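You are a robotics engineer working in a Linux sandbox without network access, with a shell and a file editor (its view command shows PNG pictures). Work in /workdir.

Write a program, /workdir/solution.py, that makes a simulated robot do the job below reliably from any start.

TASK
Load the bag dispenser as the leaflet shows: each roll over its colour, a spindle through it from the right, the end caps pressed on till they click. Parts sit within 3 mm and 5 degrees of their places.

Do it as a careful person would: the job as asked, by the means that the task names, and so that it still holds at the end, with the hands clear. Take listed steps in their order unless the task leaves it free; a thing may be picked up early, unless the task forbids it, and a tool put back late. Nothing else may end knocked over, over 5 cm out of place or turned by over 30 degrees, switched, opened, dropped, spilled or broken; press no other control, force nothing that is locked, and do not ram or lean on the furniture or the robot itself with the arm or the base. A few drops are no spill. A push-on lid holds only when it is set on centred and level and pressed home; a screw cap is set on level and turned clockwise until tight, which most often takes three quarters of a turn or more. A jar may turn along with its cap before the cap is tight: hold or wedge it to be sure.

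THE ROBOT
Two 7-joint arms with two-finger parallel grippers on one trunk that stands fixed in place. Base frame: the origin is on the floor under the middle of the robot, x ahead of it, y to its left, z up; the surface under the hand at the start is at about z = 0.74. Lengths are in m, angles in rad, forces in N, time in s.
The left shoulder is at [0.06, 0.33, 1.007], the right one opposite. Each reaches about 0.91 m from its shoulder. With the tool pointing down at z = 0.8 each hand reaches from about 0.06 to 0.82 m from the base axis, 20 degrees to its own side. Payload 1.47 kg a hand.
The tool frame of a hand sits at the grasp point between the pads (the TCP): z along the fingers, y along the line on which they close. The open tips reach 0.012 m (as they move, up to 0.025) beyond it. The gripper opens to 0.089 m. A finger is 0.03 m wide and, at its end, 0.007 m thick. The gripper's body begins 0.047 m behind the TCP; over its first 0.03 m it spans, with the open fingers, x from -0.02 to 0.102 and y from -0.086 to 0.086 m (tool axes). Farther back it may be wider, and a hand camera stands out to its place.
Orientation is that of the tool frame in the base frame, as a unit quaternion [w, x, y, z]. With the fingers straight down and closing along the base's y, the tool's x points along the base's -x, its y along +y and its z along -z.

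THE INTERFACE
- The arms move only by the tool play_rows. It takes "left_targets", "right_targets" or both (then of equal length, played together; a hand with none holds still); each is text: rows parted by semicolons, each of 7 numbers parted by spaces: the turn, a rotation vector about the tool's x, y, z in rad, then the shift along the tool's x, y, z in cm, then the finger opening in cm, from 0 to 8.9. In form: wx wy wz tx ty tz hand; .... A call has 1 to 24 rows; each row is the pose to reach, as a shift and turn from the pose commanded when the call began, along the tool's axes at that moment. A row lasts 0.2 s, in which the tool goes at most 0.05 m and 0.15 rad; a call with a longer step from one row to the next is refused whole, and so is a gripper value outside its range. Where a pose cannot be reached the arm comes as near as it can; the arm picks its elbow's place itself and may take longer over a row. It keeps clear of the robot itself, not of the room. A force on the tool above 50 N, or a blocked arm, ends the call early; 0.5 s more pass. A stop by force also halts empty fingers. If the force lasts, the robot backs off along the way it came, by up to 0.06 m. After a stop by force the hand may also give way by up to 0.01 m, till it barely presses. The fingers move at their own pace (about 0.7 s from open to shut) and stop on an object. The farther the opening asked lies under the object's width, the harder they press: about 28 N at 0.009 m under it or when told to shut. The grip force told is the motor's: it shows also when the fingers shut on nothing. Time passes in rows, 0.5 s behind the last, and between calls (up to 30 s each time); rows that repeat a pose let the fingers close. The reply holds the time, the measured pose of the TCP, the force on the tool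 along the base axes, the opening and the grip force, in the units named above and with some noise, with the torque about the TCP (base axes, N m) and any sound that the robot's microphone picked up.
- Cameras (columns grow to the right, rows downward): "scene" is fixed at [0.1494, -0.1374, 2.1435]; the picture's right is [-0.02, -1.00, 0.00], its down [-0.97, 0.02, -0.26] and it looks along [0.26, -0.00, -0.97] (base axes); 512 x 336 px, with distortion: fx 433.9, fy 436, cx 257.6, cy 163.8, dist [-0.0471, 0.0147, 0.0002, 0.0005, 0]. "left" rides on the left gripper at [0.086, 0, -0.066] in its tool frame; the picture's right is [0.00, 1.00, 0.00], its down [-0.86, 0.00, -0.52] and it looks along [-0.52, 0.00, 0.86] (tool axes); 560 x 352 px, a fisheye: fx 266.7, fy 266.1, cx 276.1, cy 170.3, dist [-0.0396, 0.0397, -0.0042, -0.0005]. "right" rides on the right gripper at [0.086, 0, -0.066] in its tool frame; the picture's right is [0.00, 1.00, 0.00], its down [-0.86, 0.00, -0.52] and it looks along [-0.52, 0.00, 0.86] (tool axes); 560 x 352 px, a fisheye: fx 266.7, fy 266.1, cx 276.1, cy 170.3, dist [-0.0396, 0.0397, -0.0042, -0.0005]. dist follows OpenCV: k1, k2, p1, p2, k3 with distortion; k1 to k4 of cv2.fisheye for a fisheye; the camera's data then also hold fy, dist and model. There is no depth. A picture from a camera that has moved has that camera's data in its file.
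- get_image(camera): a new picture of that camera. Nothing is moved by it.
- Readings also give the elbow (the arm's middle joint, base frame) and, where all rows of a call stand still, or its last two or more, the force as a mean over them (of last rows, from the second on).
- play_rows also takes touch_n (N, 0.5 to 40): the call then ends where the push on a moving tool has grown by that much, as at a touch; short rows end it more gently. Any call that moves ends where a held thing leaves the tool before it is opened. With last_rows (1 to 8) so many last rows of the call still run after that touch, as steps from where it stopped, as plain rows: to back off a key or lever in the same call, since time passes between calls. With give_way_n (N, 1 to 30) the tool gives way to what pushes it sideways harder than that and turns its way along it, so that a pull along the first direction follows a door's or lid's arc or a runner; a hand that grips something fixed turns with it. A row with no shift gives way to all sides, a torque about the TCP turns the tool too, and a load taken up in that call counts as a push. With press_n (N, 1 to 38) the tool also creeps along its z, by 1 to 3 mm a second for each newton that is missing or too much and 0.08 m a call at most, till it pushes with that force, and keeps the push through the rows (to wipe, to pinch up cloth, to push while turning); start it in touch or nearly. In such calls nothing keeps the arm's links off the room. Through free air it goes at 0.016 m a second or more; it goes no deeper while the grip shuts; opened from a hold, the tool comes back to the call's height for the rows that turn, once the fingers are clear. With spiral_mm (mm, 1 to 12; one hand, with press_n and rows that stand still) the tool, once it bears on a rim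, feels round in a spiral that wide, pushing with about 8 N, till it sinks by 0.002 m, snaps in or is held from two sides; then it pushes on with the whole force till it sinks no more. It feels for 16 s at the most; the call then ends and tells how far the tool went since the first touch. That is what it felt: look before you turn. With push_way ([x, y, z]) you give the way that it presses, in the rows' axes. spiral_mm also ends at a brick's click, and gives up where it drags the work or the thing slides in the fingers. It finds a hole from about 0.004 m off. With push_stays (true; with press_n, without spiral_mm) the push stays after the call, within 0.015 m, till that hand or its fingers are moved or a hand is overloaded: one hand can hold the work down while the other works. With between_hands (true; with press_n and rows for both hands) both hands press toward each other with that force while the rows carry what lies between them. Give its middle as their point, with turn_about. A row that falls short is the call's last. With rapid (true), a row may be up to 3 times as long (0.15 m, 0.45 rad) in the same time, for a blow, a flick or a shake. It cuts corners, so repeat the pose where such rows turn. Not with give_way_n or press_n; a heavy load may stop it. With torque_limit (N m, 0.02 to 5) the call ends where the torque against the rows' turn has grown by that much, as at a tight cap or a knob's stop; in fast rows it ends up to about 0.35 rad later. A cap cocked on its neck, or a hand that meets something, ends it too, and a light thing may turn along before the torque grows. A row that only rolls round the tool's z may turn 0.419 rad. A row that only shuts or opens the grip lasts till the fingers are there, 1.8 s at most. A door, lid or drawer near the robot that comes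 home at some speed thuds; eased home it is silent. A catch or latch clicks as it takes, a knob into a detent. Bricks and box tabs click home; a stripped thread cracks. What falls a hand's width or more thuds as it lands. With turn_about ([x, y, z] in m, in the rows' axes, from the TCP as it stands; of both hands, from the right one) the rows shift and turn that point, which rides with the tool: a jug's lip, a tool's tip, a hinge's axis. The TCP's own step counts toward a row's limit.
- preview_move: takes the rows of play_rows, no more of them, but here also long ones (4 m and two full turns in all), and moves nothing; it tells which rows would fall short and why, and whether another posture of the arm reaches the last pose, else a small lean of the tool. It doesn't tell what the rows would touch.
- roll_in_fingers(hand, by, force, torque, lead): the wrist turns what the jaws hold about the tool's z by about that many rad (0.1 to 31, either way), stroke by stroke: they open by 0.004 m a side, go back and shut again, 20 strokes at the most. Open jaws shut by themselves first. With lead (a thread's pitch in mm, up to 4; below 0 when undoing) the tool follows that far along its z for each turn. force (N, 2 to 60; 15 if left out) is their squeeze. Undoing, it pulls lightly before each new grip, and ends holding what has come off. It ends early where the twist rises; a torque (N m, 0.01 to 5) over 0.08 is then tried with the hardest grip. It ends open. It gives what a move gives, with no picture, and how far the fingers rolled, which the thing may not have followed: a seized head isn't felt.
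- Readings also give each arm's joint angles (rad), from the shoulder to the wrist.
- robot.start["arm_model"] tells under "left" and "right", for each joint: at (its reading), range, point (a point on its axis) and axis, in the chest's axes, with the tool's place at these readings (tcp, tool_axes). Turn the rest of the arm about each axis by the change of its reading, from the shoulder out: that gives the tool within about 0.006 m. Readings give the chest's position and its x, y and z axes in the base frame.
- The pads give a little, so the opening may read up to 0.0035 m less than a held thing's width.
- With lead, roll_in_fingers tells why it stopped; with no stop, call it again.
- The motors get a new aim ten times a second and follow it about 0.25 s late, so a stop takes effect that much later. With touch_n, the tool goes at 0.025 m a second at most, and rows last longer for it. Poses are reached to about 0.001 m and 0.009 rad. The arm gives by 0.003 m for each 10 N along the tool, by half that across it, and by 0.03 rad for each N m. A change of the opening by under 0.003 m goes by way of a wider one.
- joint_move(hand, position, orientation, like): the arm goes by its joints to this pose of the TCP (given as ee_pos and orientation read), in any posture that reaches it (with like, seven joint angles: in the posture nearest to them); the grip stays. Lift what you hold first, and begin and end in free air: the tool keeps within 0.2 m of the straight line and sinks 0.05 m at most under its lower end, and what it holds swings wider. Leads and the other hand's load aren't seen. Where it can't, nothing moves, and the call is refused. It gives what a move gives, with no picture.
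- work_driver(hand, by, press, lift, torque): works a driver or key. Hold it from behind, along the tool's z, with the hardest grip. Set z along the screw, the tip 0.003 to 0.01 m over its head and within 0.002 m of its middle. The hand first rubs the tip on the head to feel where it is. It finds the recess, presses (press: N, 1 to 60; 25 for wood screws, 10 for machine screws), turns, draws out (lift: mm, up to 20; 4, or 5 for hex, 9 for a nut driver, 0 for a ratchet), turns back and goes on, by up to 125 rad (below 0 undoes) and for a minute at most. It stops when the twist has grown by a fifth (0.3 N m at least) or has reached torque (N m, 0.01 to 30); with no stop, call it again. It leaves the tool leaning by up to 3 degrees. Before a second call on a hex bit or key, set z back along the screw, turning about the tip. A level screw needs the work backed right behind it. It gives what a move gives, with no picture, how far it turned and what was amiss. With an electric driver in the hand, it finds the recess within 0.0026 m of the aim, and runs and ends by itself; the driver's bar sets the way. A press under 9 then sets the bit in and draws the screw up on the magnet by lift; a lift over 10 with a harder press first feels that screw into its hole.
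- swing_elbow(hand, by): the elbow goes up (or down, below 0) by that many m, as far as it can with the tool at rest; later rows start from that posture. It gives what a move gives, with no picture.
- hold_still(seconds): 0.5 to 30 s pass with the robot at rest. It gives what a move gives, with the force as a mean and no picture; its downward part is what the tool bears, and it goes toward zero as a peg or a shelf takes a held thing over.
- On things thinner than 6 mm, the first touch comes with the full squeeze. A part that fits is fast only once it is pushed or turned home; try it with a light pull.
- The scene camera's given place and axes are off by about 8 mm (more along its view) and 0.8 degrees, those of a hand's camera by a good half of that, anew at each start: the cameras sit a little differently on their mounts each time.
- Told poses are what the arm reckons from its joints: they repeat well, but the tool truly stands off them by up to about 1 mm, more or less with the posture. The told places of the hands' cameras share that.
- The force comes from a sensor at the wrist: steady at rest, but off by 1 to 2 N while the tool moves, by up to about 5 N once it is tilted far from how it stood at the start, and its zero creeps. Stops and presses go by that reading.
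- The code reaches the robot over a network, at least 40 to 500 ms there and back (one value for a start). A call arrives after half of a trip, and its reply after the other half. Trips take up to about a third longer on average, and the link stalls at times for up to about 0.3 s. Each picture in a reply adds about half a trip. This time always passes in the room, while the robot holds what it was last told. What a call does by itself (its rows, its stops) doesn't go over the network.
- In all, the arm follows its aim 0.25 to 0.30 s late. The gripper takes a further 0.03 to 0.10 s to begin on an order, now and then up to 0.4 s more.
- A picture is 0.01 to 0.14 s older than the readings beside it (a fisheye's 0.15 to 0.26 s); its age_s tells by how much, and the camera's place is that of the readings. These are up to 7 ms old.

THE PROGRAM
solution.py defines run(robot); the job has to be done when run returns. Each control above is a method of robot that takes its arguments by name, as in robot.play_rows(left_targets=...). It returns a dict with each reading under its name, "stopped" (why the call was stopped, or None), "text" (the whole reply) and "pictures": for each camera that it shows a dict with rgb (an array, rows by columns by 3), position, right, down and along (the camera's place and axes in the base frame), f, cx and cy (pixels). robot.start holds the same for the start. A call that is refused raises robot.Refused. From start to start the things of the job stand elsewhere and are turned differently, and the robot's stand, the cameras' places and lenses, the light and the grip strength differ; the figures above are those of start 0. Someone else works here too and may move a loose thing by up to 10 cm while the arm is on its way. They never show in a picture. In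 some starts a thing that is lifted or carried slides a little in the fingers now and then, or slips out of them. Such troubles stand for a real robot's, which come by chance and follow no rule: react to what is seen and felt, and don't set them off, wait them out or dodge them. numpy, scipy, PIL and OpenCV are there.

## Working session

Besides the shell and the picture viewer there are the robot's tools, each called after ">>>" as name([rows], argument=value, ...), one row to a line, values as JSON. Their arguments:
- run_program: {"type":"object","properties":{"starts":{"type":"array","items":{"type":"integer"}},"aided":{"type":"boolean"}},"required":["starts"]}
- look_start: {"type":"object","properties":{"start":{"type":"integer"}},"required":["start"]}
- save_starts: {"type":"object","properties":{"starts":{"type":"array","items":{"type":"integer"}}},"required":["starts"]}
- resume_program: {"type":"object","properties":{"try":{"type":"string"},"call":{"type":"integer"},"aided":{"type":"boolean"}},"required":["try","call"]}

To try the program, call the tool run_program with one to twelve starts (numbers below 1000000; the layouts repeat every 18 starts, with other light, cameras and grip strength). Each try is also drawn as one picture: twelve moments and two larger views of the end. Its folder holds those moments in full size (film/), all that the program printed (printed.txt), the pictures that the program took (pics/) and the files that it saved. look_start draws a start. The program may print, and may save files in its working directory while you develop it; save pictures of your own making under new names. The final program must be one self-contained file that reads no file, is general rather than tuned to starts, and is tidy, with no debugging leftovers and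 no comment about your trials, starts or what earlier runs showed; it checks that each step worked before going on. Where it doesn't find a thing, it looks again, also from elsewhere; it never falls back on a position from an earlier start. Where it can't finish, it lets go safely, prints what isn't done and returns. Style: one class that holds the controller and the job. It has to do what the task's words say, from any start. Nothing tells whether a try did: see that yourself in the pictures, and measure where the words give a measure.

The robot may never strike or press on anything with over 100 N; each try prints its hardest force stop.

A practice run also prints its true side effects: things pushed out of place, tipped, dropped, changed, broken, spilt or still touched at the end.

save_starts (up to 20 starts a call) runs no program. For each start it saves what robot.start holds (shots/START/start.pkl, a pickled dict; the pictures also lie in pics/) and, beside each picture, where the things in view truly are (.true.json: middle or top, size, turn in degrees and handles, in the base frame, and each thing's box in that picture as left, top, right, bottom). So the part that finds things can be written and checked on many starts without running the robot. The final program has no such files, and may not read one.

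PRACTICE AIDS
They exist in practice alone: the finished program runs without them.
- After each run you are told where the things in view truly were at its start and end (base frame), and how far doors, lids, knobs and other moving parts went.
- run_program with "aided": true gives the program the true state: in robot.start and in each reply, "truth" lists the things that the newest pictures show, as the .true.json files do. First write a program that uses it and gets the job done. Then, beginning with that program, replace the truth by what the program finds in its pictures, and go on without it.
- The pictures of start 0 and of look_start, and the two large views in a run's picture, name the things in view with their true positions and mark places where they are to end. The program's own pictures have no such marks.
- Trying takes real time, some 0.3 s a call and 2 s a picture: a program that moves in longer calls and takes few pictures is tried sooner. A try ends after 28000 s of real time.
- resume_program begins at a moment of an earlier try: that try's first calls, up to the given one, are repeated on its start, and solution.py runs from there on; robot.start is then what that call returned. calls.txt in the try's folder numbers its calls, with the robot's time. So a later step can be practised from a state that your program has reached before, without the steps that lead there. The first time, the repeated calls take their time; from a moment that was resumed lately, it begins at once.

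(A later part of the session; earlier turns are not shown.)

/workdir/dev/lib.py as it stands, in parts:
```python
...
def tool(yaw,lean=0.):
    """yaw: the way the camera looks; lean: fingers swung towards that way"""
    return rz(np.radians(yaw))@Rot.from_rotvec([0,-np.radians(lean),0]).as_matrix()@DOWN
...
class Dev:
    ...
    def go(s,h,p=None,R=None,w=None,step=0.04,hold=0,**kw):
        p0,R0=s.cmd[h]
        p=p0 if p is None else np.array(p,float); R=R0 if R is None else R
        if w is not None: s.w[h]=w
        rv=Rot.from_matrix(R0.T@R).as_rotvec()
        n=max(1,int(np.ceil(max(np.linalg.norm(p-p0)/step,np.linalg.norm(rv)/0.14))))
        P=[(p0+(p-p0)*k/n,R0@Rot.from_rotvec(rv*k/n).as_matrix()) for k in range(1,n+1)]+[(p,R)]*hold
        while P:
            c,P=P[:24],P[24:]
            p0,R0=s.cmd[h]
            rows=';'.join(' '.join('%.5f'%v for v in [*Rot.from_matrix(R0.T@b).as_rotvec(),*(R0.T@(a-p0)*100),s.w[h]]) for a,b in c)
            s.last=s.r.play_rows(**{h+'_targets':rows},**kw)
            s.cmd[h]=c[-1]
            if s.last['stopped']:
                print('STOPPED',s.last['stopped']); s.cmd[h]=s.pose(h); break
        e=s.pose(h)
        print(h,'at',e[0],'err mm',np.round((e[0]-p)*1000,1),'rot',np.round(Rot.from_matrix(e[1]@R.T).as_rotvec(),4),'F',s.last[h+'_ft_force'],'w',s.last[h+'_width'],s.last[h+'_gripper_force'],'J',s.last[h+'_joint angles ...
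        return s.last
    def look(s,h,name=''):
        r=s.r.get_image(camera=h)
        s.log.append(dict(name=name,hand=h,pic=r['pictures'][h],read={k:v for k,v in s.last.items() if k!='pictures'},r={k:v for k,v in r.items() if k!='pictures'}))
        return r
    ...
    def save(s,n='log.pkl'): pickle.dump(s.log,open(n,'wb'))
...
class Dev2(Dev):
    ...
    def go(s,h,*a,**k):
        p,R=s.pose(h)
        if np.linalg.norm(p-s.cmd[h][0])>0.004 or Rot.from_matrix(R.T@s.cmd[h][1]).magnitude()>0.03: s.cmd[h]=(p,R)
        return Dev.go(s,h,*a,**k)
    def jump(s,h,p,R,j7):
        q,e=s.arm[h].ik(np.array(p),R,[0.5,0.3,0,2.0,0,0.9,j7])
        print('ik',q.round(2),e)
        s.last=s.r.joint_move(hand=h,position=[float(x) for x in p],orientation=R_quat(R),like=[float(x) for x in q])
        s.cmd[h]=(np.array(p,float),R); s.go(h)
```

>>> run_program(starts=[0], aided=true)

```text
start 0: the program ran to its end; ended at 204 s after 153 calls; force stops 1, the hardest at 56 N; side effects: none; picture: runs/005_start0/film.png
truly, at the start (base frame, m): green bag roll middle [0.681, 0.132, 0.769], turned -15.0 degrees; spindle middle [0.395, -0.456, 0.761], turned 6.0 degrees; black bag roll middle [0.531, 0.173, 0.769], turned -15.0 degrees; spindle middle [0.455, -0.45, 0.761], turned 6.0 degrees; blue bag roll middle [0.606, 0.153, 0.769], turned -15.0 degrees; spindle middle [0.513, -0.444, 0.761], turned -174.0 degrees; end cap middle [0.483, 0.013, 0.753], turned 53.0 degrees; end cap middle [0.501, -0.081, 0.753], turned 92.0 degrees; end cap middle [0.529, 0.038, 0.753], turned 80.0 degrees; roll board middle [0.606, 0.153, 0.744], turned -105.0 degrees; spindle rest middle [0.453, -0.442, 0.752], turned -84.0 degrees; yellow cloth middle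 [0.372, 0.586, 0.757], its own corners [[0.291, 0.613, 0.741], [0.308, 0.533, 0.741], [0.489, 0.538, 0.741], [0.344, 0.66, 0.769]], 28% lying open; pink cloth middle [0.542, 0.588, 0.759], its own corners [[0.475, 0.647, 0.741], [0.534, 0.601, 0.741], [0.563, 0.47, 0.741], [0.502, 0.645, 0.753]], 22% lying open; dispenser leaflet middle [0.806, -0.23, 0.873], turned -95.0 degrees
truly, at the end (base frame, m): green bag roll middle [0.48, -0.174, 0.797], turned 0.0 degrees; spindle middle [0.487, -0.351, 0.752], turned 90.0 degrees; black bag roll middle [0.56, -0.176, 0.811], turned -156.0 degrees; spindle middle [0.56, -0.302, 0.784], turned -54.0 degrees; blue bag roll middle [0.589, -0.153, 0.768], turned -92.0 degrees; spindle middle [0.639, -0.18, 0.797], turned 0.0 degrees; end cap middle [0.483, 0.013, 0.753], turned 53.0 degrees; end cap middle [0.504, -0.079, 0.753], turned 89.0 degrees; end cap middle [0.43, -0.077, 0.753], turned -96.0 degrees; spindle rest middle [0.454, -0.442, 0.752], turned -84.0 degrees; roll board middle [0.606, 0.153, 0.744], turned -105.0 degrees; squeegee strip middle [0.525, -0.615, 0.747], turned -2.0 degrees; dispenser leaflet middle [0.806, -0.23, 0.873], turned -95.0 degrees; front castor middle [0.652, -0.609, 0.747], turned 3.0 degrees; hair comb middle [0.525, -0.66, 0.754], turned 2.0 degrees; front castor middle [0.65, -0.657, 0.747], turned -5.0 degrees
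, 0.747, 2.145] None
   >> None | time_s: 191.1 []
right at [ 0.4814 -0.2849  0.8215] err mm [-0.4 -0.2  2.1] rot [ 0.001  -0.0001  0.0014] F [-0.1, -0.1, -0.3] w 0.0 21.7 J [0.503, 0.106, -0.457, 2.398, 0.361, 0.672, 1.328] None
   >> None | time_s: 192.4 []
left at [ 0.484  -0.0784  0.814 ] err mm [ 2.2  6.7 -0.8] rot [0.0071 0.0016 0.0027] F [-1.8, 47.0, 6.6] w 0.0259 28.1 J [0.899, 0.538, -0.175, 1.794, 0.26, 0.756, 2.154] None
   >> None | time_s: 193.6 []
right at [ 0.4818 -0.2841  0.8209] err mm [ 0.  -0.2  1.5] rot [ 0.001  -0.0001  0.0014] F [-0.2, -0.2, -0.3] w 0.0 21.1 J [0.503, 0.108, -0.456, 2.398, 0.363, 0.67, 1.33] None
   >> None | time_s: 195.6 []
STOPPED stopped in row 2 (left hand): the force on the tool passed its limit at 56 N (the readings are from after the stop); the commanded pose is now the measured one
left at [ 0.4839 -0.0785  0.8141] err mm [ 2.1  7.6 -0.7] rot [ 0.0071  0.0014 -0.0015] F [-0.7, 2.5, 0.8] w 0.0259 27.6 J [0.897, 0.538, -0.175, 1.792, 0.251, 0.764, 2.159] None
   >> stopped in row 2 (left hand): the force on the tool passed its limit at 56 N (the readings are from after the stop); the commanded pose is now the measured one | time_s: 196.7 / stops so far: 1, the hardest at 56 N / stopped in row 2 (left hand): the force on the tool passed its limit at 56 N (the readings are from after the stop); the commanded pose is now the measured one ['stops so far', 'stopped in row 2 (left hand)']
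right at [ 0.4818 -0.2839  0.8204] err mm [ 0.  -0.8  1. ] rot [ 0.001  -0.0001  0.0014] F [-0.1, -0.2, -0.2] w 0.0 21.5 J [0.504, 0.108, -0.456, 2.398, 0.363, 0.67, 1.332] None
   >> None | time_s: 197.8 / stops so far: 1, the hardest at 56 N ['stops so far']
left at [ 0.4847 -0.0787  0.8141] err mm [ 0.8 -0.2  0. ] rot [ 0.0014 -0.0013  0.0015] F [1.2, 2.2, -0.1] w 0.042 0.0 J [0.897, 0.539, -0.175, 1.789, 0.251, 0.764, 2.161] None
left at [ 0.4819 -0.0567  0.8938] err mm [ 0.1 -0.6 -1. ] rot [-0.0029  0.0001  0.0014] F [0.1, 0.1, -0.4] w 0.042 0.0 J [0.895, 0.368, -0.206, 1.803, 0.204, 0.92, 2.175] None
right at [ 0.4816 -0.3135  0.8204] err mm [-0.2  0.   1. ] rot [ 0.001  -0.0001  0.0014] F [-0.1, -0.2, -0.1] w 0.0 21.1 J [0.459, 0.11, -0.482, 2.395, 0.361, 0.686, 1.264] None
[('spindle', [0.487, -0.351, 0.752], 90.0), ('spindle', [0.56, -0.302, 0.784], -54.0), ('spindle', [0.639, -0.18, 0.797], 0.0), ('end cap', [0.483, 0.013, 0.753], 53.0), ('end cap', [0.504, -0.079, 0.753], 89.0), ('end cap', [0.43, -0.077, 0.753], -96.0)]
```

```bash
cd /workdir; sed -E 's/ J \[[^]]*\]//; s/rot \[[^]]*\]//' runs/005_start0/printed.txt | grep -vE "^(left|right) at.*F \[-?[01]\.[0-9], -?[01]\.[0-9], -?[01]\.[0-9]\] w [0-9.]+ 0\.[0-9] None" | cut -c1-330 | head -78
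```

```text
ik [ 0.05 -0.42 -0.34  2.33 -0.14  1.21  1.36] 5.179901535274789e-16
ik [ 0.45  0.02 -0.06  2.01  0.    1.11  1.96] 3.965226864514665e-16
{'stopped': None, 'text': 'left hand would fall short: row 2 (row 2: the arm is stretched; short by 0.148 m and 0.0 rad; no clear posture reaches the last pose from here)', 'left hand would fall short': 'row 2 (row 2: the arm is stretched; short by 0.148 m and 0.0 rad; no clear posture reaches the last pose from here)', 'truth':
{'stopped': None, 'text': 'every row is in reach', 'every row is in reach': '', 'truth': [{'name': 'green bag roll', 'centre': [0.681, 0.132, 0.769], 'size': [0.047, 0.047, 0.14], 'yaw': -15.0, 'tilt': 90, 'foot_top_z': [0.745, 0.792]}, {'name': 'spindle', 'centre': [0.395, -0.456, 0.761], 'size': [0.026, 0.026, 0.189], 'yaw': 6
left at [0.6061 0.1531 0.7792] err mm [0.1 0.1 0.2]  F [0.1, 0.0, 0.0] w 0.0469 27.8 None
   >> None | time_s: 20.8 []
left at [0.6062 0.1532 0.9005] err mm [0.2 0.2 0.5]  F [0.1, 0.1, -1.1] w 0.0469 27.7 None
STOPPED stopped in row 10 (left hand): the held thing left the tool; the commanded pose is now the measured one
left at [ 0.6323 -0.1764  0.8785] err mm [-0.5 -0.8  0. ]  F [-0.4, 0.1, -0.1] w 0.0 22.3 None
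left at [ 0.6324 -0.1851  0.8397] err mm [-0.4 -9.5 19.2]  F [-2.9, -5.1, 17.4] w 0.0 23.2 None
STOPPED stopped in row 4 (left hand): the force on the tool changed by as much as was asked; the commanded pose now lies on the row's line, as far along as the tool got
left at [ 0.6327 -0.1856  0.8386] err mm [ -0.1 -10.   34.1]  F [-0.3, -1.3, 0.1] w 0.0 22.9 None
   >> stopped in row 4 (left hand): the force on the tool changed by as much as was asked; the commanded pose now lies on the row's line, as far along as the tool got | time_s: 29.8 / stopped in row 4 (left hand): the force on the tool changed by as much as was asked; the commanded pose now lies on the row's line, as far along a
left at [ 0.6329 -0.1855  0.8387] err mm [0.2 0.1 0.1]  F [-0.2, -2.1, 0.4] w 0.0 22.8 None
[('blue bag roll', [0.585, -0.16, 0.768], -94.0)]
left at [0.5308 0.1731 0.7798] err mm [-0.2  0.1  0.8]  F [0.1, 0.0, 0.0] w 0.0469 27.7 None
   >> None | time_s: 43.1 []
left at [0.5309 0.1733 0.8998] err mm [-0.1  0.3 -0.2]  F [0.0, 0.1, -2.0] w 0.0469 27.9 None
left at [ 0.5571 -0.1755  0.8798] err mm [-0.1  0.1  0.3]  F [-0.3, 0.0, -1.7] w 0.0469 27.7 None
left at [ 0.5582 -0.1762  0.8268] err mm [ 1.  -0.6  5.3]  F [-1.3, 0.5, 4.7] w 0.0469 28.2 None
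STOPPED stopped in row 3 (left hand): the force on the tool changed by as much as was asked; the commanded pose now lies on the row's line, as far along as the tool got
left at [ 0.5584 -0.1761  0.8267] err mm [ 1.2 -0.5 21.2]  F [-0.2, 0.3, 0.1] w 0.0469 27.8 None
   >> stopped in row 3 (left hand): the force on the tool changed by as much as was asked; the commanded pose now lies on the row's line, as far along as the tool got | time_s: 51.5 / stopped in row 3 (left hand): the force on the tool changed by as much as was asked; the commanded pose now lies on the row's line, as far along a
left at [ 0.5573 -0.1751  0.8263] err mm [-1.1  1.  -0.4]  F [-0.2, 0.2, -0.3] w 0.0469 27.7 None
[('black bag roll', [0.556, -0.175, 0.811], -151.0)]
left at [0.681  0.1321 0.7769] err mm [ 0.   0.1 -2.1]  F [0.2, -0.1, 0.0] w 0.0469 27.8 None
   >> None | time_s: 66.3 []
left at [0.6818 0.1323 0.8976] err mm [ 0.8  0.3 -2.4]  F [0.0, 0.2, -1.6] w 0.0469 28.2 None
left at [ 0.481  -0.1743  0.8808] err mm [-0.8  1.3  1. ]  F [0.1, 0.0, -1.5] w 0.0469 27.9 None
left at [ 0.4811 -0.1746  0.8224] err mm [-0.7  1.   0.6]  F [0.2, 0.0, -1.2] w 0.0469 27.7 None
left at [ 0.4808 -0.1745  0.8061] err mm [-1.   1.1  0.3]  F [0.2, -0.1, -1.4] w 0.0469 27.5 None
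   >> None | time_s: 75.4 []
left at [ 0.4809 -0.1746  0.8065] err mm [ 0.1 -0.1  0.4]  F [0.2, 0.0, -1.3] w 0.0469 28.1 None
[('green bag roll', [0.48, -0.174, 0.797], 0.0)]
right at [ 0.4053 -0.555   0.7735] err mm [-0.1  0.2 -0.1]  F [-0.2, 0.0, 0.0] w 0.0269 28.1 None
right at [ 0.405  -0.5542  0.8235] err mm [-0.4  1.  -0.1]  F [-0.4, 0.0, -0.6] w 0.0269 27.7 None
right at [ 0.4818 -0.4585  0.8727] err mm [0.  0.8 0.1]  F [-0.5, 0.1, -0.6] w 0.0269 27.7 None
right at [ 0.4816 -0.4591  0.8128] err mm [-0.2  0.2  0.2]  F [-0.3, 0.0, -0.6] w 0.0269 27.7 None
STOPPED stopped in row 5 (right hand): the force on the tool changed by as much as was asked; the commanded pose now lies on the row's line, as far along as the tool got
right at [ 0.4821 -0.447   0.813 ] err mm [  0.3 -17.7   0.4]  F [-0.1, -0.7, -0.7] w 0.0269 27.8 None
   >> stopped in row 5 (right hand): the force on the tool changed by as much as was asked; the commanded pose now lies on the row's line, as far along as the tool got | time_s: 98.5 / stopped in row 5 (right hand): the force on the tool changed by as much as was asked; the commanded pose now lies on the row's line, as far along
STOPPED stopped in row 1 (right hand): the force on the tool changed by as much as was asked; the commanded pose now lies on the row's line, as far along as the tool got
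right at [ 0.4819 -0.447   0.8132] err mm [ 1.000e-01 -1.427e+02  6.000e-01]  F [-0.2, -0.4, -0.6] w 0.0269 27.9 None
   >> stopped in row 1 (right hand): the force on the tool changed by as much as was asked; the commanded pose now lies on the row's line, as far along as the tool got | time_s: 99.8 / stopped in row 1 (right hand): the force on the tool changed by as much as was asked; the commanded pose now lies on the row's line, as far along
STOPPED stopped in row 3 (right hand): the force on the tool changed by as much as was asked; the commanded pose now lies on the row's line, as far along as the tool got
right at [ 0.4817 -0.447   0.8134] err mm [-1.000e-01 -1.717e+02  8.000e-01]  F [0.0, -0.5, -0.6] w 0.0269 28.0 None
   >> stopped in row 3 (right hand): the force on the tool changed by as much as was asked; the commanded pose now lies on the row's line, as far along as the tool got | time_s: 101.1 / stopped in row 3 (right hand): the force on the tool changed by as much as was asked; the commanded pose now lies on the row's line, as far alon
[('spindle', [0.487, -0.351, 0.752], 90.0), ('spindle', [0.455, -0.45, 0.761], 6.0), ('spindle', [0.513, -0.444, 0.761], -174.0)]
right at [ 0.4654 -0.5493  0.7731] err mm [-0.  -0.1 -0.5]  F [-0.4, 0.2, 0.1] w 0.0269 27.5 None
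right at [ 0.466  -0.5489  0.8228] err mm [ 0.6  0.3 -0.8]  F [-0.3, 0.0, -0.6] w 0.0269 27.7 None
right at [ 0.5599 -0.4587  0.8714] err mm [ 0.1  0.6 -1.2]  F [-0.4, 0.1, -0.5] w 0.0269 28.0 None
right at [ 0.5594 -0.4591  0.8118] err mm [-0.4  0.2 -0.8]  F [-0.4, 0.3, -0.2] w 0.0269 27.5 None
right at [ 0.56   -0.4285  0.812 ] err mm [ 0.2  0.8 -0.6]  F [-0.5, 0.2, -1.1] w 0.0269 28.0 None
   >> None | time_s: 121.7 []
STOPPED stopped in row 3 (right hand): the force on the tool changed by as much as was asked; the commanded pose now lies on the row's line, as far along as the tool got
right at [ 0.56   -0.4025  0.8109] err mm [  0.2 -98.2  -1.7]  F [0.1, 0.3, -1.9] w 0.0269 28.4 None
   >> stopped in row 3 (right hand): the force on the tool changed by as much as was asked; the commanded pose now lies on the row's line, as far along as the tool got | time_s: 124.0 / stopped in row 3 (right hand): the force on the tool changed by as much as was asked; the commanded pose now lies on the row's line, as far alon
STOPPED stopped in row 3 (right hand): the force on the tool changed by as much as was asked; the commanded pose now lies on the row's line, as far along as the tool got
right at [ 0.5599 -0.4024  0.8109] err mm [ 1.000e-01 -1.271e+02 -1.700e+00]  F [0.2, -0.2, -1.8] w 0.0269 28.4 None
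   >> stopped in row 3 (right hand): the force on the tool changed by as much as was asked; the commanded pose now lies on the row's line, as far along as the tool got | time_s: 125.3 / stopped in row 3 (right hand): the force on the tool changed by as much as was asked; the commanded pose now lies on the row's line, as far alon
[('spindle', [0.487, -0.351, 0.752], 90.0), ('spindle', [0.56, -0.302, 0.784], -54.0), ('spindle', [0.514, -0.444, 0.761], -174.0)]
right at [ 0.5237 -0.5433  0.7746] err mm [ 0.3 -0.1  1. ]  F [-0.1, 0.1, -0.2] w 0.0273 27.7 None
right at [ 0.5242 -0.5435  0.8247] err mm [ 0.8 -0.3  1.1]  F [-0.2, 0.3, -0.7] w 0.0273 28.1 None
right at [ 0.6391 -0.4585  0.8736] err mm [1.3 0.8 1. ]  F [-0.4, -0.3, -0.7] w 0.0273 27.5 None
right at [ 0.638  -0.4594  0.8123] err mm [ 0.2 -0.1 -0.3]  F [-0.5, 0.0, -0.6] w 0.0273 27.6 None
right at [ 0.6381 -0.4282  0.8133] err mm [0.3 1.1 0.7]  F [0.0, -0.2, -0.3] w 0.0273 27.4 None
   >> None | time_s: 145.9 []
right at [ 0.6381 -0.3041  0.8131] err mm [0.3 0.2 0.5]  F [-0.3, -0.8, -2.5] w 0.0273 27.5 None
   >> None | time_s: 151.6 []
STOPPED stopped in row 6 (right hand): the force on the tool changed by as much as was asked; the commanded pose now lies on the row's line, as far along as the tool got
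right at [ 0.6381 -0.2805  0.8125] err mm [ 0.3 -5.2 -0.1]  F [-0.1, -1.5, -3.5] w 0.0273 27.9 None
   >> stopped in row 6 (right hand): the force on the tool changed by as much as was asked; the commanded pose now lies on the row's line, as far along as the tool got | time_s: 153.8 / stopped in row 6 (right hand): the force on the tool changed by as much as was asked; the commanded pose now lies on the row's line, as far alon
[('spindle', [0.487, -0.351, 0.752], 90.0), ('spindle', [0.56, -0.302, 0.784], -54.0), ('spindle', [0.639, -0.18, 0.797], 0.0)]
left at [0.5314 0.0492 0.7705] err mm [0.5 0.4 1.2]  F [0.2, 0.0, -0.3] w 0.0259 28.4 None
left at [0.5308 0.0494 0.8303] err mm [-0.1  0.6  1. ]  F [0.2, 0.1, -0.2] w 0.0259 27.6 None
left at [ 0.4818 -0.036   0.8148] err mm [ 0.   0.1 -0. ]  F [0.5, -0.5, -0.1] w 0.0259 27.8 None
right at [ 0.4822 -0.3133  0.8707] err mm [0.4 0.2 1.3]  F [-0.3, 0.1, -0.1] w 0.0 21.0 None
right at [ 0.4821 -0.3043  0.8208] err mm [ 0.3 -0.8  1.4]  F [-0.3, -0.1, 0.0] w 0.0 21.6 None
```

View /workdir/runs/005_start0/film.png

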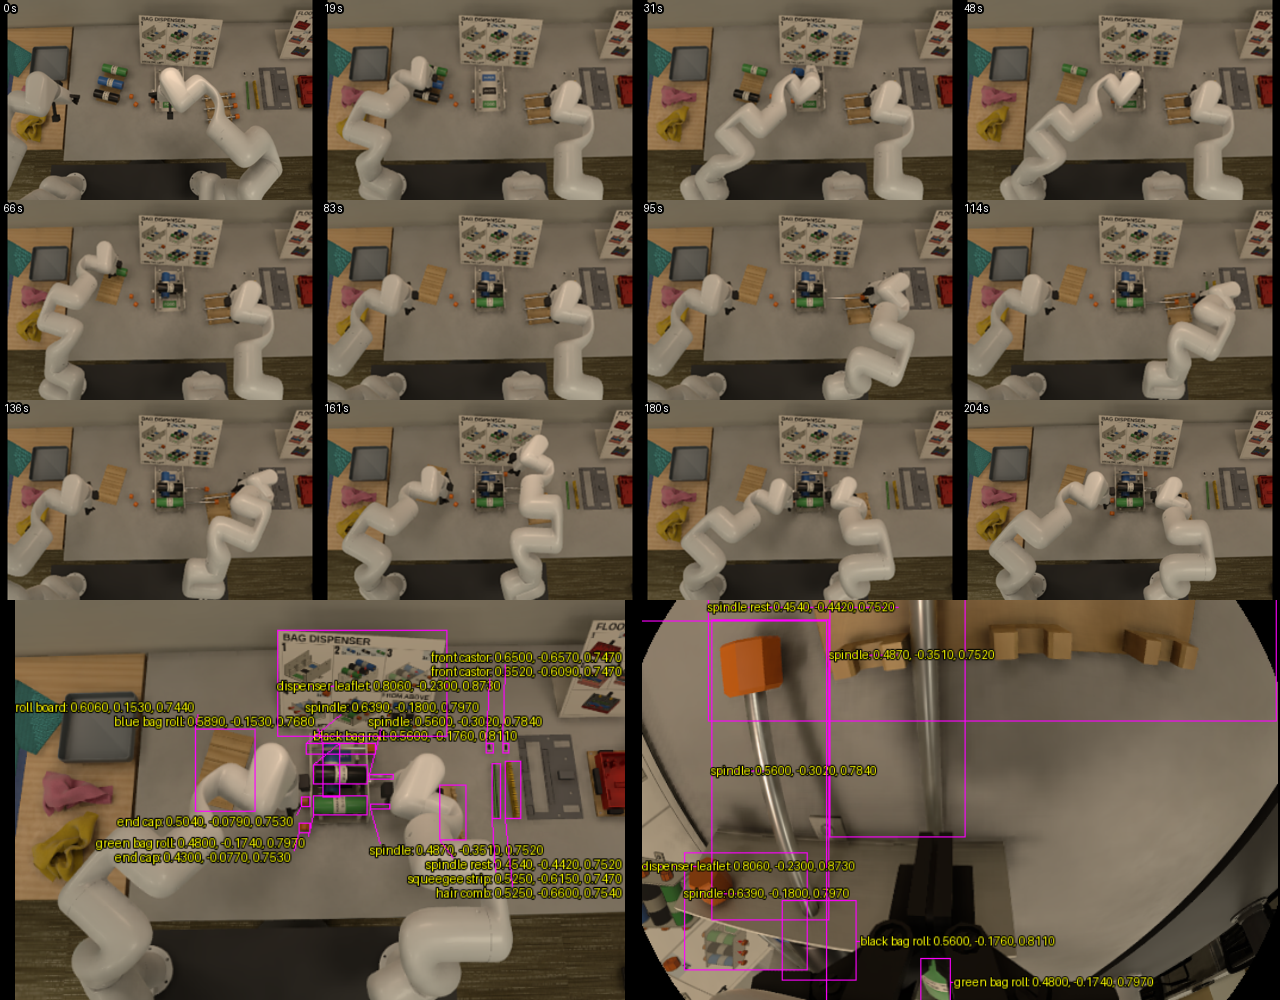

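```bash
cd /workdir; cat > dev/showlog.py <<'EOF'
import sys,cv2,numpy as np,pickle
# showlog.py log out scale cols idx...
L=pickle.load(open(sys.argv[1],'rb')); out,sc,cols=sys.argv[2],float(sys.argv[3]),int(sys.argv[4])
ims=[]
for i in sys.argv[5:]:
    l=L[int(i)]; im=l['pic']['rgb'][...,::-1]
    if l['hand']!='scene': im=im[::-1,::-1]
    im=cv2.resize(im,(int(560*sc),int(352*sc)),interpolation=cv2.INTER_CUBIC)
    im=np.clip(im*(240/np.percentile(im,99.5)),0,255).astype(np.uint8)
    cv2.putText(im,i+' '+l['name'],(5,20),0,0.6,(0,255,255),1); ims.append(im)
while len(ims)%cols: ims.append(ims[0]*0)
cv2.imwrite(out,np.vstack([np.hstack(ims[i:i+cols]) for i in range(0,len(ims),cols)]))
EOF
python3 -c "
import pickle
print([(i,l['name']) for i,l in enumerate(pickle.load(open('runs/005_start0/log.pkl','rb')))])"; python3 dev/showlog.py runs/005_start0/log.pkl v/a.png 1.1 3 1 2 3 8 13 17 18 19 20 34 38 39
```

```text
[(0, 'roll_above'), (1, 'roll_pre'), (2, 'roll_held0'), (3, 'roll_held'), (4, 'roll_placed'), (5, 'roll_above'), (6, 'roll_pre'), (7, 'roll_held0'), (8, 'roll_held'), (9, 'roll_placed'), (10, 'roll_above'), (11, 'roll_pre'), (12, 'roll_held0'), (13, 'roll_held'), (14, 'roll_placed'), (15, 'sp_above'), (16, 'sp_pre'), (17, 'sp_held0'), (18, 'sp_held1'), (19, 'sp_held2'), (20, 'sp_front'), (21, 'sp_placed'), (22, 'sp_above'), (23, 'sp_pre'), (24, 'sp_held0'), (25, 'sp_held1'), (26, 'sp_held2'), (27, 'sp_front'), (28, 'sp_placed'), (29, 'sp_above'), (30, 'sp_pre'), (31, 'sp_held0'), (32, 'sp_held1'), (33, 'sp_held2'), (34, 'sp_front'), (35, 'sp_placed'), (36, 'cap_above'), (37, 'cap_pre'), (38, 'cap_held0'), (39, 'cap_front'), (40, 'back'), (41, 'cap_front'), (42, 'done')]
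```

View /workdir/v/a.png

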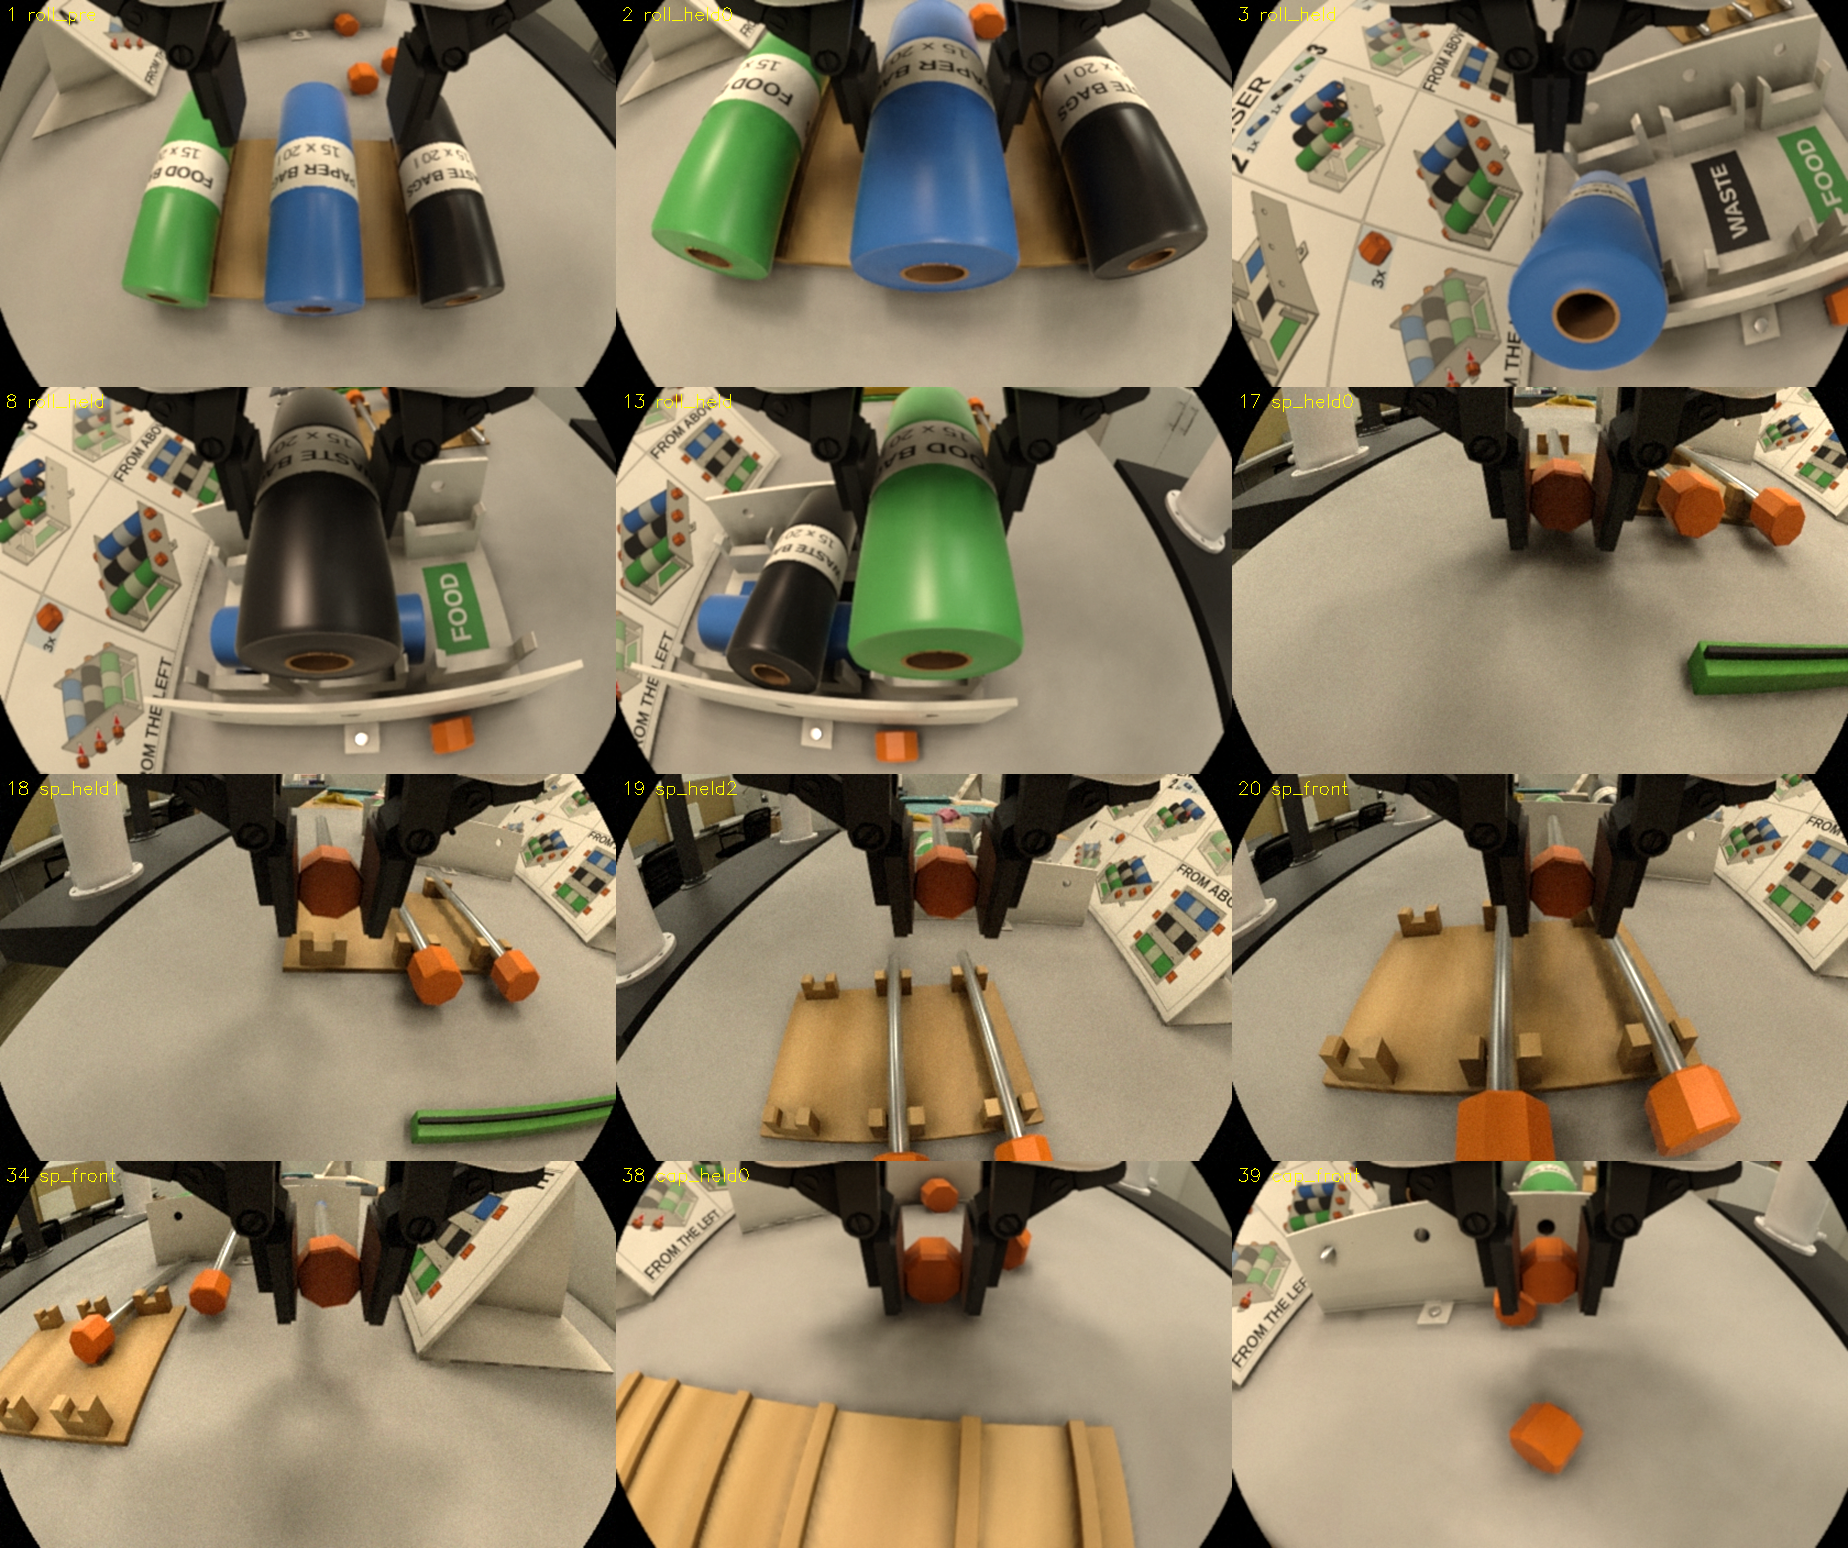

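```bash
cd /workdir; cat > dev/t5.py <<'EOF'
import pickle,cv2,numpy as np
L=pickle.load(open('runs/005_start0/log.pkl','rb')); M=pickle.load(open('runs/004_start0/log.pkl','rb'))
def crop(im,u,v,r=35,g=1.0):
    im=im[::-1,::-1,::-1]; im=np.pad(im,((50,50),(50,50),(0,0))); c=im[v+50-r:v+50+r,u+50-r:u+50+r]
    return np.clip(cv2.resize(c,(400,400),interpolation=cv2.INTER_CUBIC)*(250/c.max()),0,255).astype(np.uint8)
a=[crop(L[i]['pic']['rgb'],294,60) for i in (18,20,27,34)]
b=[crop(M[11]['pic']['rgb'],290,82,20),crop(M[13]['pic']['rgb'],186,213,20),crop(L[39]['pic']['rgb'],88,83,20),crop(M[-1]['pic']['rgb'],335,136,30)]
c=[crop(M[9]['pic']['rgb'],160,200,25),crop(M[-1]['pic']['rgb'],258,173,30),crop(M[1]['pic']['rgb'],240,20,35),crop(L[41]['pic']['rgb'],286,90,55)]
cv2.imwrite('v/a.png',np.vstack([np.hstack(a),np.hstack(b),np.hstack(c)]))
for i in (17,20,24,27,31,34):
    r=L[i]['read']; print(i,r['right_ee_pos'],np.round(L[i]['pic']['along'],4),np.round(L[i]['pic']['right'],4),[ (t['centre'],t['yaw'],t['tilt'],t['foot_top_z']) for t in L[i]['r']['truth'] if t['name']=='spindle' and abs(t['centre'][0]-r['right_ee_pos'][0])<0.02])
EOF
python3 dev/t5.py
```

```text
17 [0.4053, -0.555, 0.7735] [-0.0819  0.7742 -0.6276] [-0.9946 -0.1044  0.001 ] [([0.395, -0.456, 0.761], 6.0, 90, [0.746, 0.776])]
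20 [0.4816, -0.4591, 0.8128] [-0.0015  0.7834 -0.6215] [-1.0e+00 -1.3e-03  7.0e-04] [([0.482, -0.359, 0.801], -3.0, 90, [0.786, 0.817])]
24 [0.4654, -0.5493, 0.7731] [-0.0823  0.7735 -0.6284] [-0.9945 -0.1047  0.0013] [([0.455, -0.45, 0.761], 6.0, 90, [0.746, 0.776])]
27 [0.5594, -0.4591, 0.8118] [ 0.0062  0.7778 -0.6284] [-1.      0.0047 -0.004 ] [([0.56, -0.359, 0.8], -1.0, 90, [0.785, 0.815])]
31 [0.5237, -0.5433, 0.7746] [-0.0816  0.7743 -0.6276] [-0.9947 -0.1034  0.0018] [([0.513, -0.444, 0.761], -174.0, 90, [0.746, 0.776])]
34 [0.638, -0.4594, 0.8123] [-0.0064  0.7775 -0.6289] [-1.     -0.0056  0.0031] [([0.637, -0.359, 0.799], 180.0, 90, [0.783, 0.814])]
```

View /workdir/v/a.png

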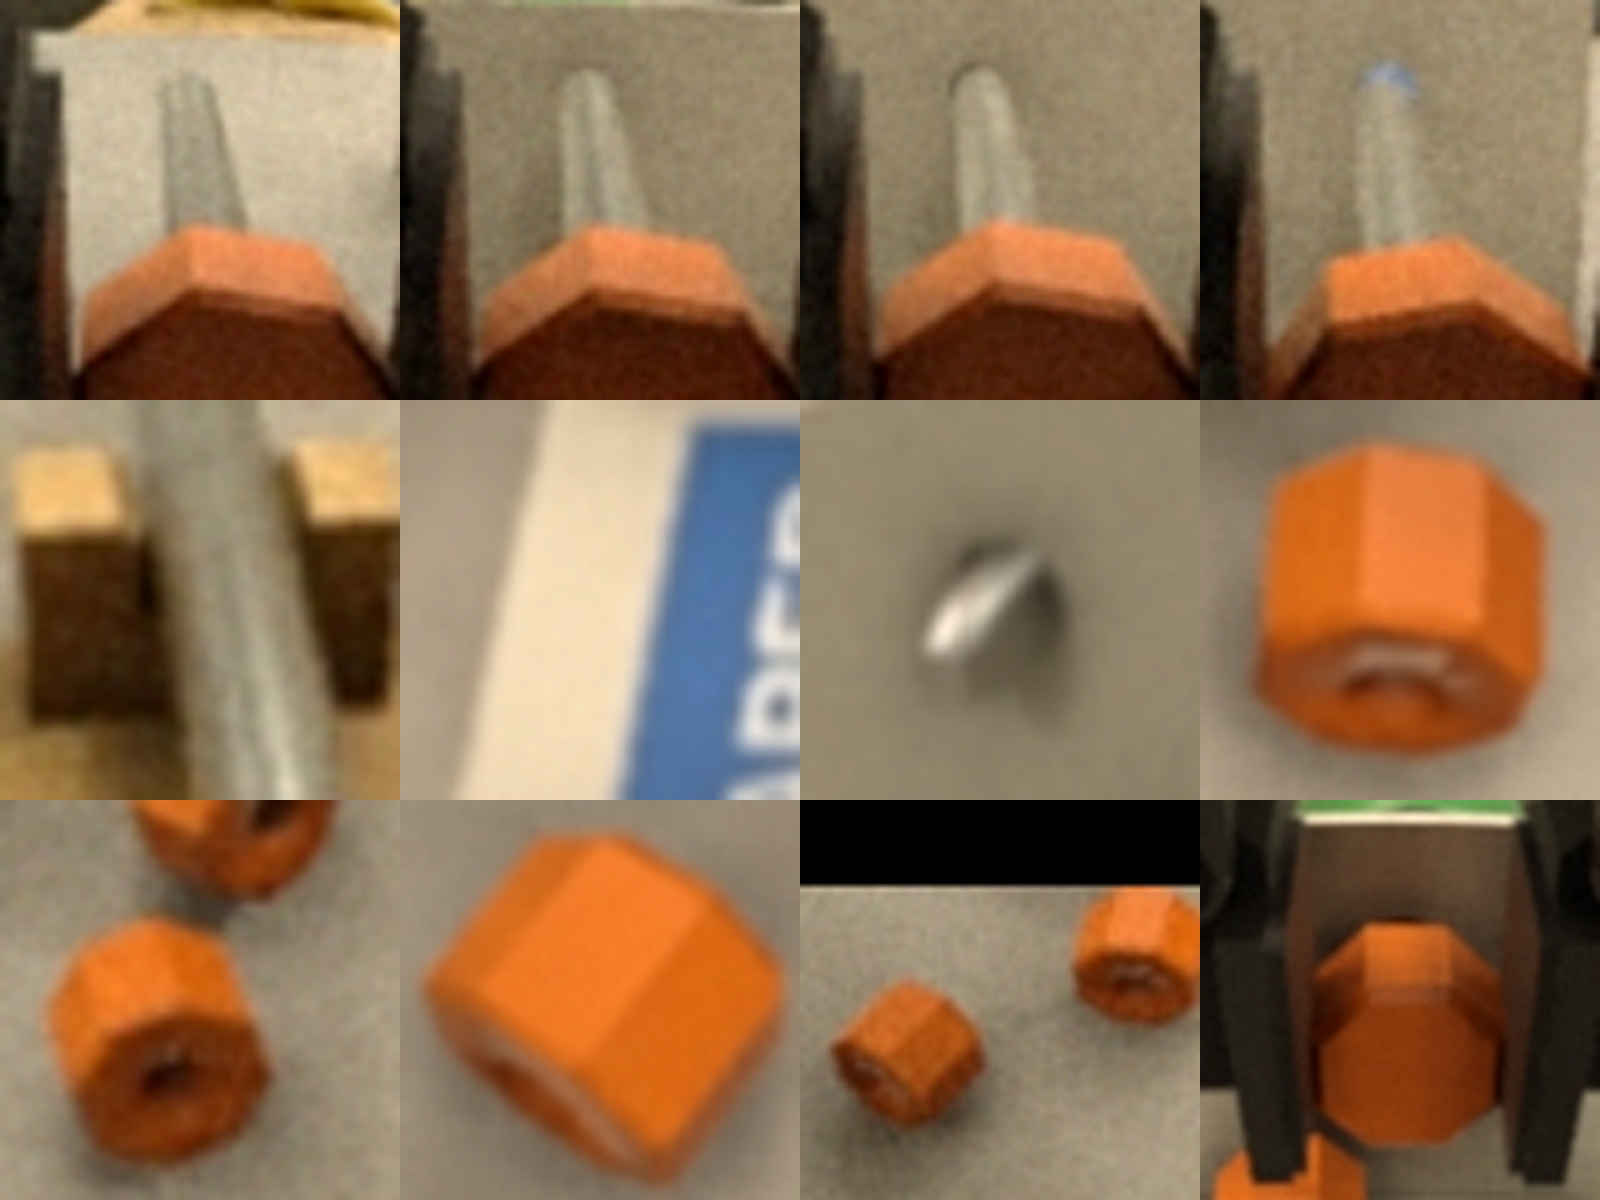

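```bash
cd /workdir; sed -i "s/print(h,'at',e\[0\].*/s.info=(h,e[0],np.round((e[0]-p)*1000,1),s.last['left_ft_force'],s.last['right_ft_force'],s.last[h+'_width'])/; s/print('STOPPED',s.last\['stopped'\])/print('STOPPED',s.last['stopped'][:70])/" dev/lib.py; cp dev/lib.py solution.py; cat >> solution.py <<'EOF'
def tilt(a): return Rot.from_rotvec([0,-np.radians(a),0]).as_matrix()
def run(robot):
    d=Dev2(robot)
    def brief(r): print('  ',*d.info,'|',' / '.join(l for l in r['text'].split('\n') if not l.startswith(('left_','right_','chest','left joints','right joints','stopped in'))),[k for k in r if not k.startswith(('left','right','chest','stopped')) and k not in('text','time_s','stopped','truth','pictures')])
    def tr(n,r): print([(t['centre'],t['yaw'],t['tilt']) for t in r['truth'] if t['name']==n])
    D=np.array([0.5598,-0.1756,0.74]); Z=np.array([0,0,1.]); Y=np.array([0,1.,0])
    T=robot.start['truth']
    d.jump('right',[0.40,-0.45,1.0],tool(90),1.4)
    d.jump('left',[0.5,0.15,0.97],tool(-90),1.8)
    for k,col,tl in ((-1,'green',0),(0,'black',15)):
        t=[t for t in T if t['name']==col+' bag roll'][0]; c=np.array(t['centre']); R=tool(t['yaw']-90)
        d.go('left',[*c[:2],0.92],R,w=6.6)
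        d.go('left',c+0.006*Z,R,step=0.02); d.go('left',w=0); brief(d.last)
        d.go('left',[*c[:2],0.90]); R=tilt(tl)@tool(-90); g=D+[0.078*k,0,0.057]-R[:,2]*0.006
        d.go('left',g+0.06*Z,R,hold=1); brief(d.last); d.look('left','roll_held')
        if d.last['left_width']<0.04: continue
        d.go('left',g-0.004*Z,step=0.01,touch_n=4); brief(d.last)
        d.go('left',w=6.2,hold=3); d.go('left',g-R[:,2]*0.1); r=d.look('left','roll_placed'); tr(col+' bag roll',r)
    d.go('left',[0.45,0.2,0.97],tool(-90))
    S=sorted([t for t in T if t['name']=='spindle'],key=lambda t:t['centre'][0])
    C=[t for t in T if t['name']=='end cap']
    for k,t in zip((-1,0),S):
        yaw=(t['yaw']+90)%180; a=np.array([np.cos(np.radians(yaw)),np.sin(np.radians(yaw)),0]); c=np.array(t['centre'])-a*0.0845
        R=tool(yaw,20); off=np.array([-0.010,0,0.017]); p=c-R@off
        d.go('right',p+0.12*Z,R,w=4.5)
        d.go('right',p,step=0.02); d.go('right',w=0); brief(d.last)
        d.go('right',p+0.05*Z,step=0.02)
        R=tool(90,20); g=D+[0.078*k,-0.0885,0.0585]-R@off
        for dz in (-0.014,-0.008,-0.005,-0.002,0):
            d.go('right',g-Y*0.177+Z*dz,R,hold=1); r=d.look('right','sp_front%g'%dz)
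        tr('spindle',r)
        d.go('right',g-Y*0.15,step=0.005,touch_n=5); brief(d.last)
        d.go('right',g-Y*0.025,step=0.02,touch_n=5); brief(d.last)
        d.go('right',g+Y*0.004,step=0.005,touch_n=5); brief(d.last)
        d.go('right',w=4.5,hold=3); d.go('right',g-Y*0.01+0.1*Z); r=d.look('right','sp_placed'); tr('spindle',r)
    for k,t in zip((-1,0),(C[2],C[0])):
        c=np.array(t['centre']); R=tool(t['yaw']-180,10); off=np.array([-0.009,0,0.018]); p=c-R@off
        d.go('left',p+0.10*Z,R,w=4.2)
        d.go('left',p,step=0.02); d.go('left',w=0); brief(d.last); d.go('left',p+0.06*Z)
        R=tool(-90,10); g=D+[0.078*k,0.0885,0.057]-R@off
        d.go('left',g+Y*0.04,R,hold=1); d.look('left','cap_front')
        Rr=tool(90,10); gr=D+[0.078*k,-0.0985,0.057]-Rr@[-0.0155,0,0.024]
        d.go('right',gr-Y*0.02+0.05*Z,Rr,w=0); d.go('right',gr-Y*0.01,step=0.02); d.go('right',gr+Y*0.004,step=0.003,touch_n=6); brief(d.last); d.look('right','back')
        d.go('left',g+Y*0.016,R,hold=1); d.look('left','cap_front')
        if k==-1:
            for i in range(16):
                d.cmd['left']=(d.cmd['left'][0],d.cmd['left'][1]); Dev.go(d,'left',d.cmd['left'][0]-Y*(0.002 if i<4 else 0.0012),hold=2); brief(d.last)
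                if abs(d.last['left_ft_force'][1])>32: break
        else:
            d.go('right',hold=3,press_n=25,push_way=[float(v) for v in Rr.T@Y],push_stays=True); brief(d.last)
            d.go('left',g-Y*0.006,step=0.003,touch_n=22); brief(d.last)
        tr('end cap',d.look('left','pressed'))
        d.go('left',w=4.2,hold=3); d.go('left',g+0.08*Z+Y*0.02); d.go('right',gr-Y*0.02); d.go('right',gr-Y*0.02+0.08*Z); r=d.look('left','done'); tr('end cap',r); tr('spindle',d.look('right','done'))
    d.save()
EOF
```

```text
(no output)
```

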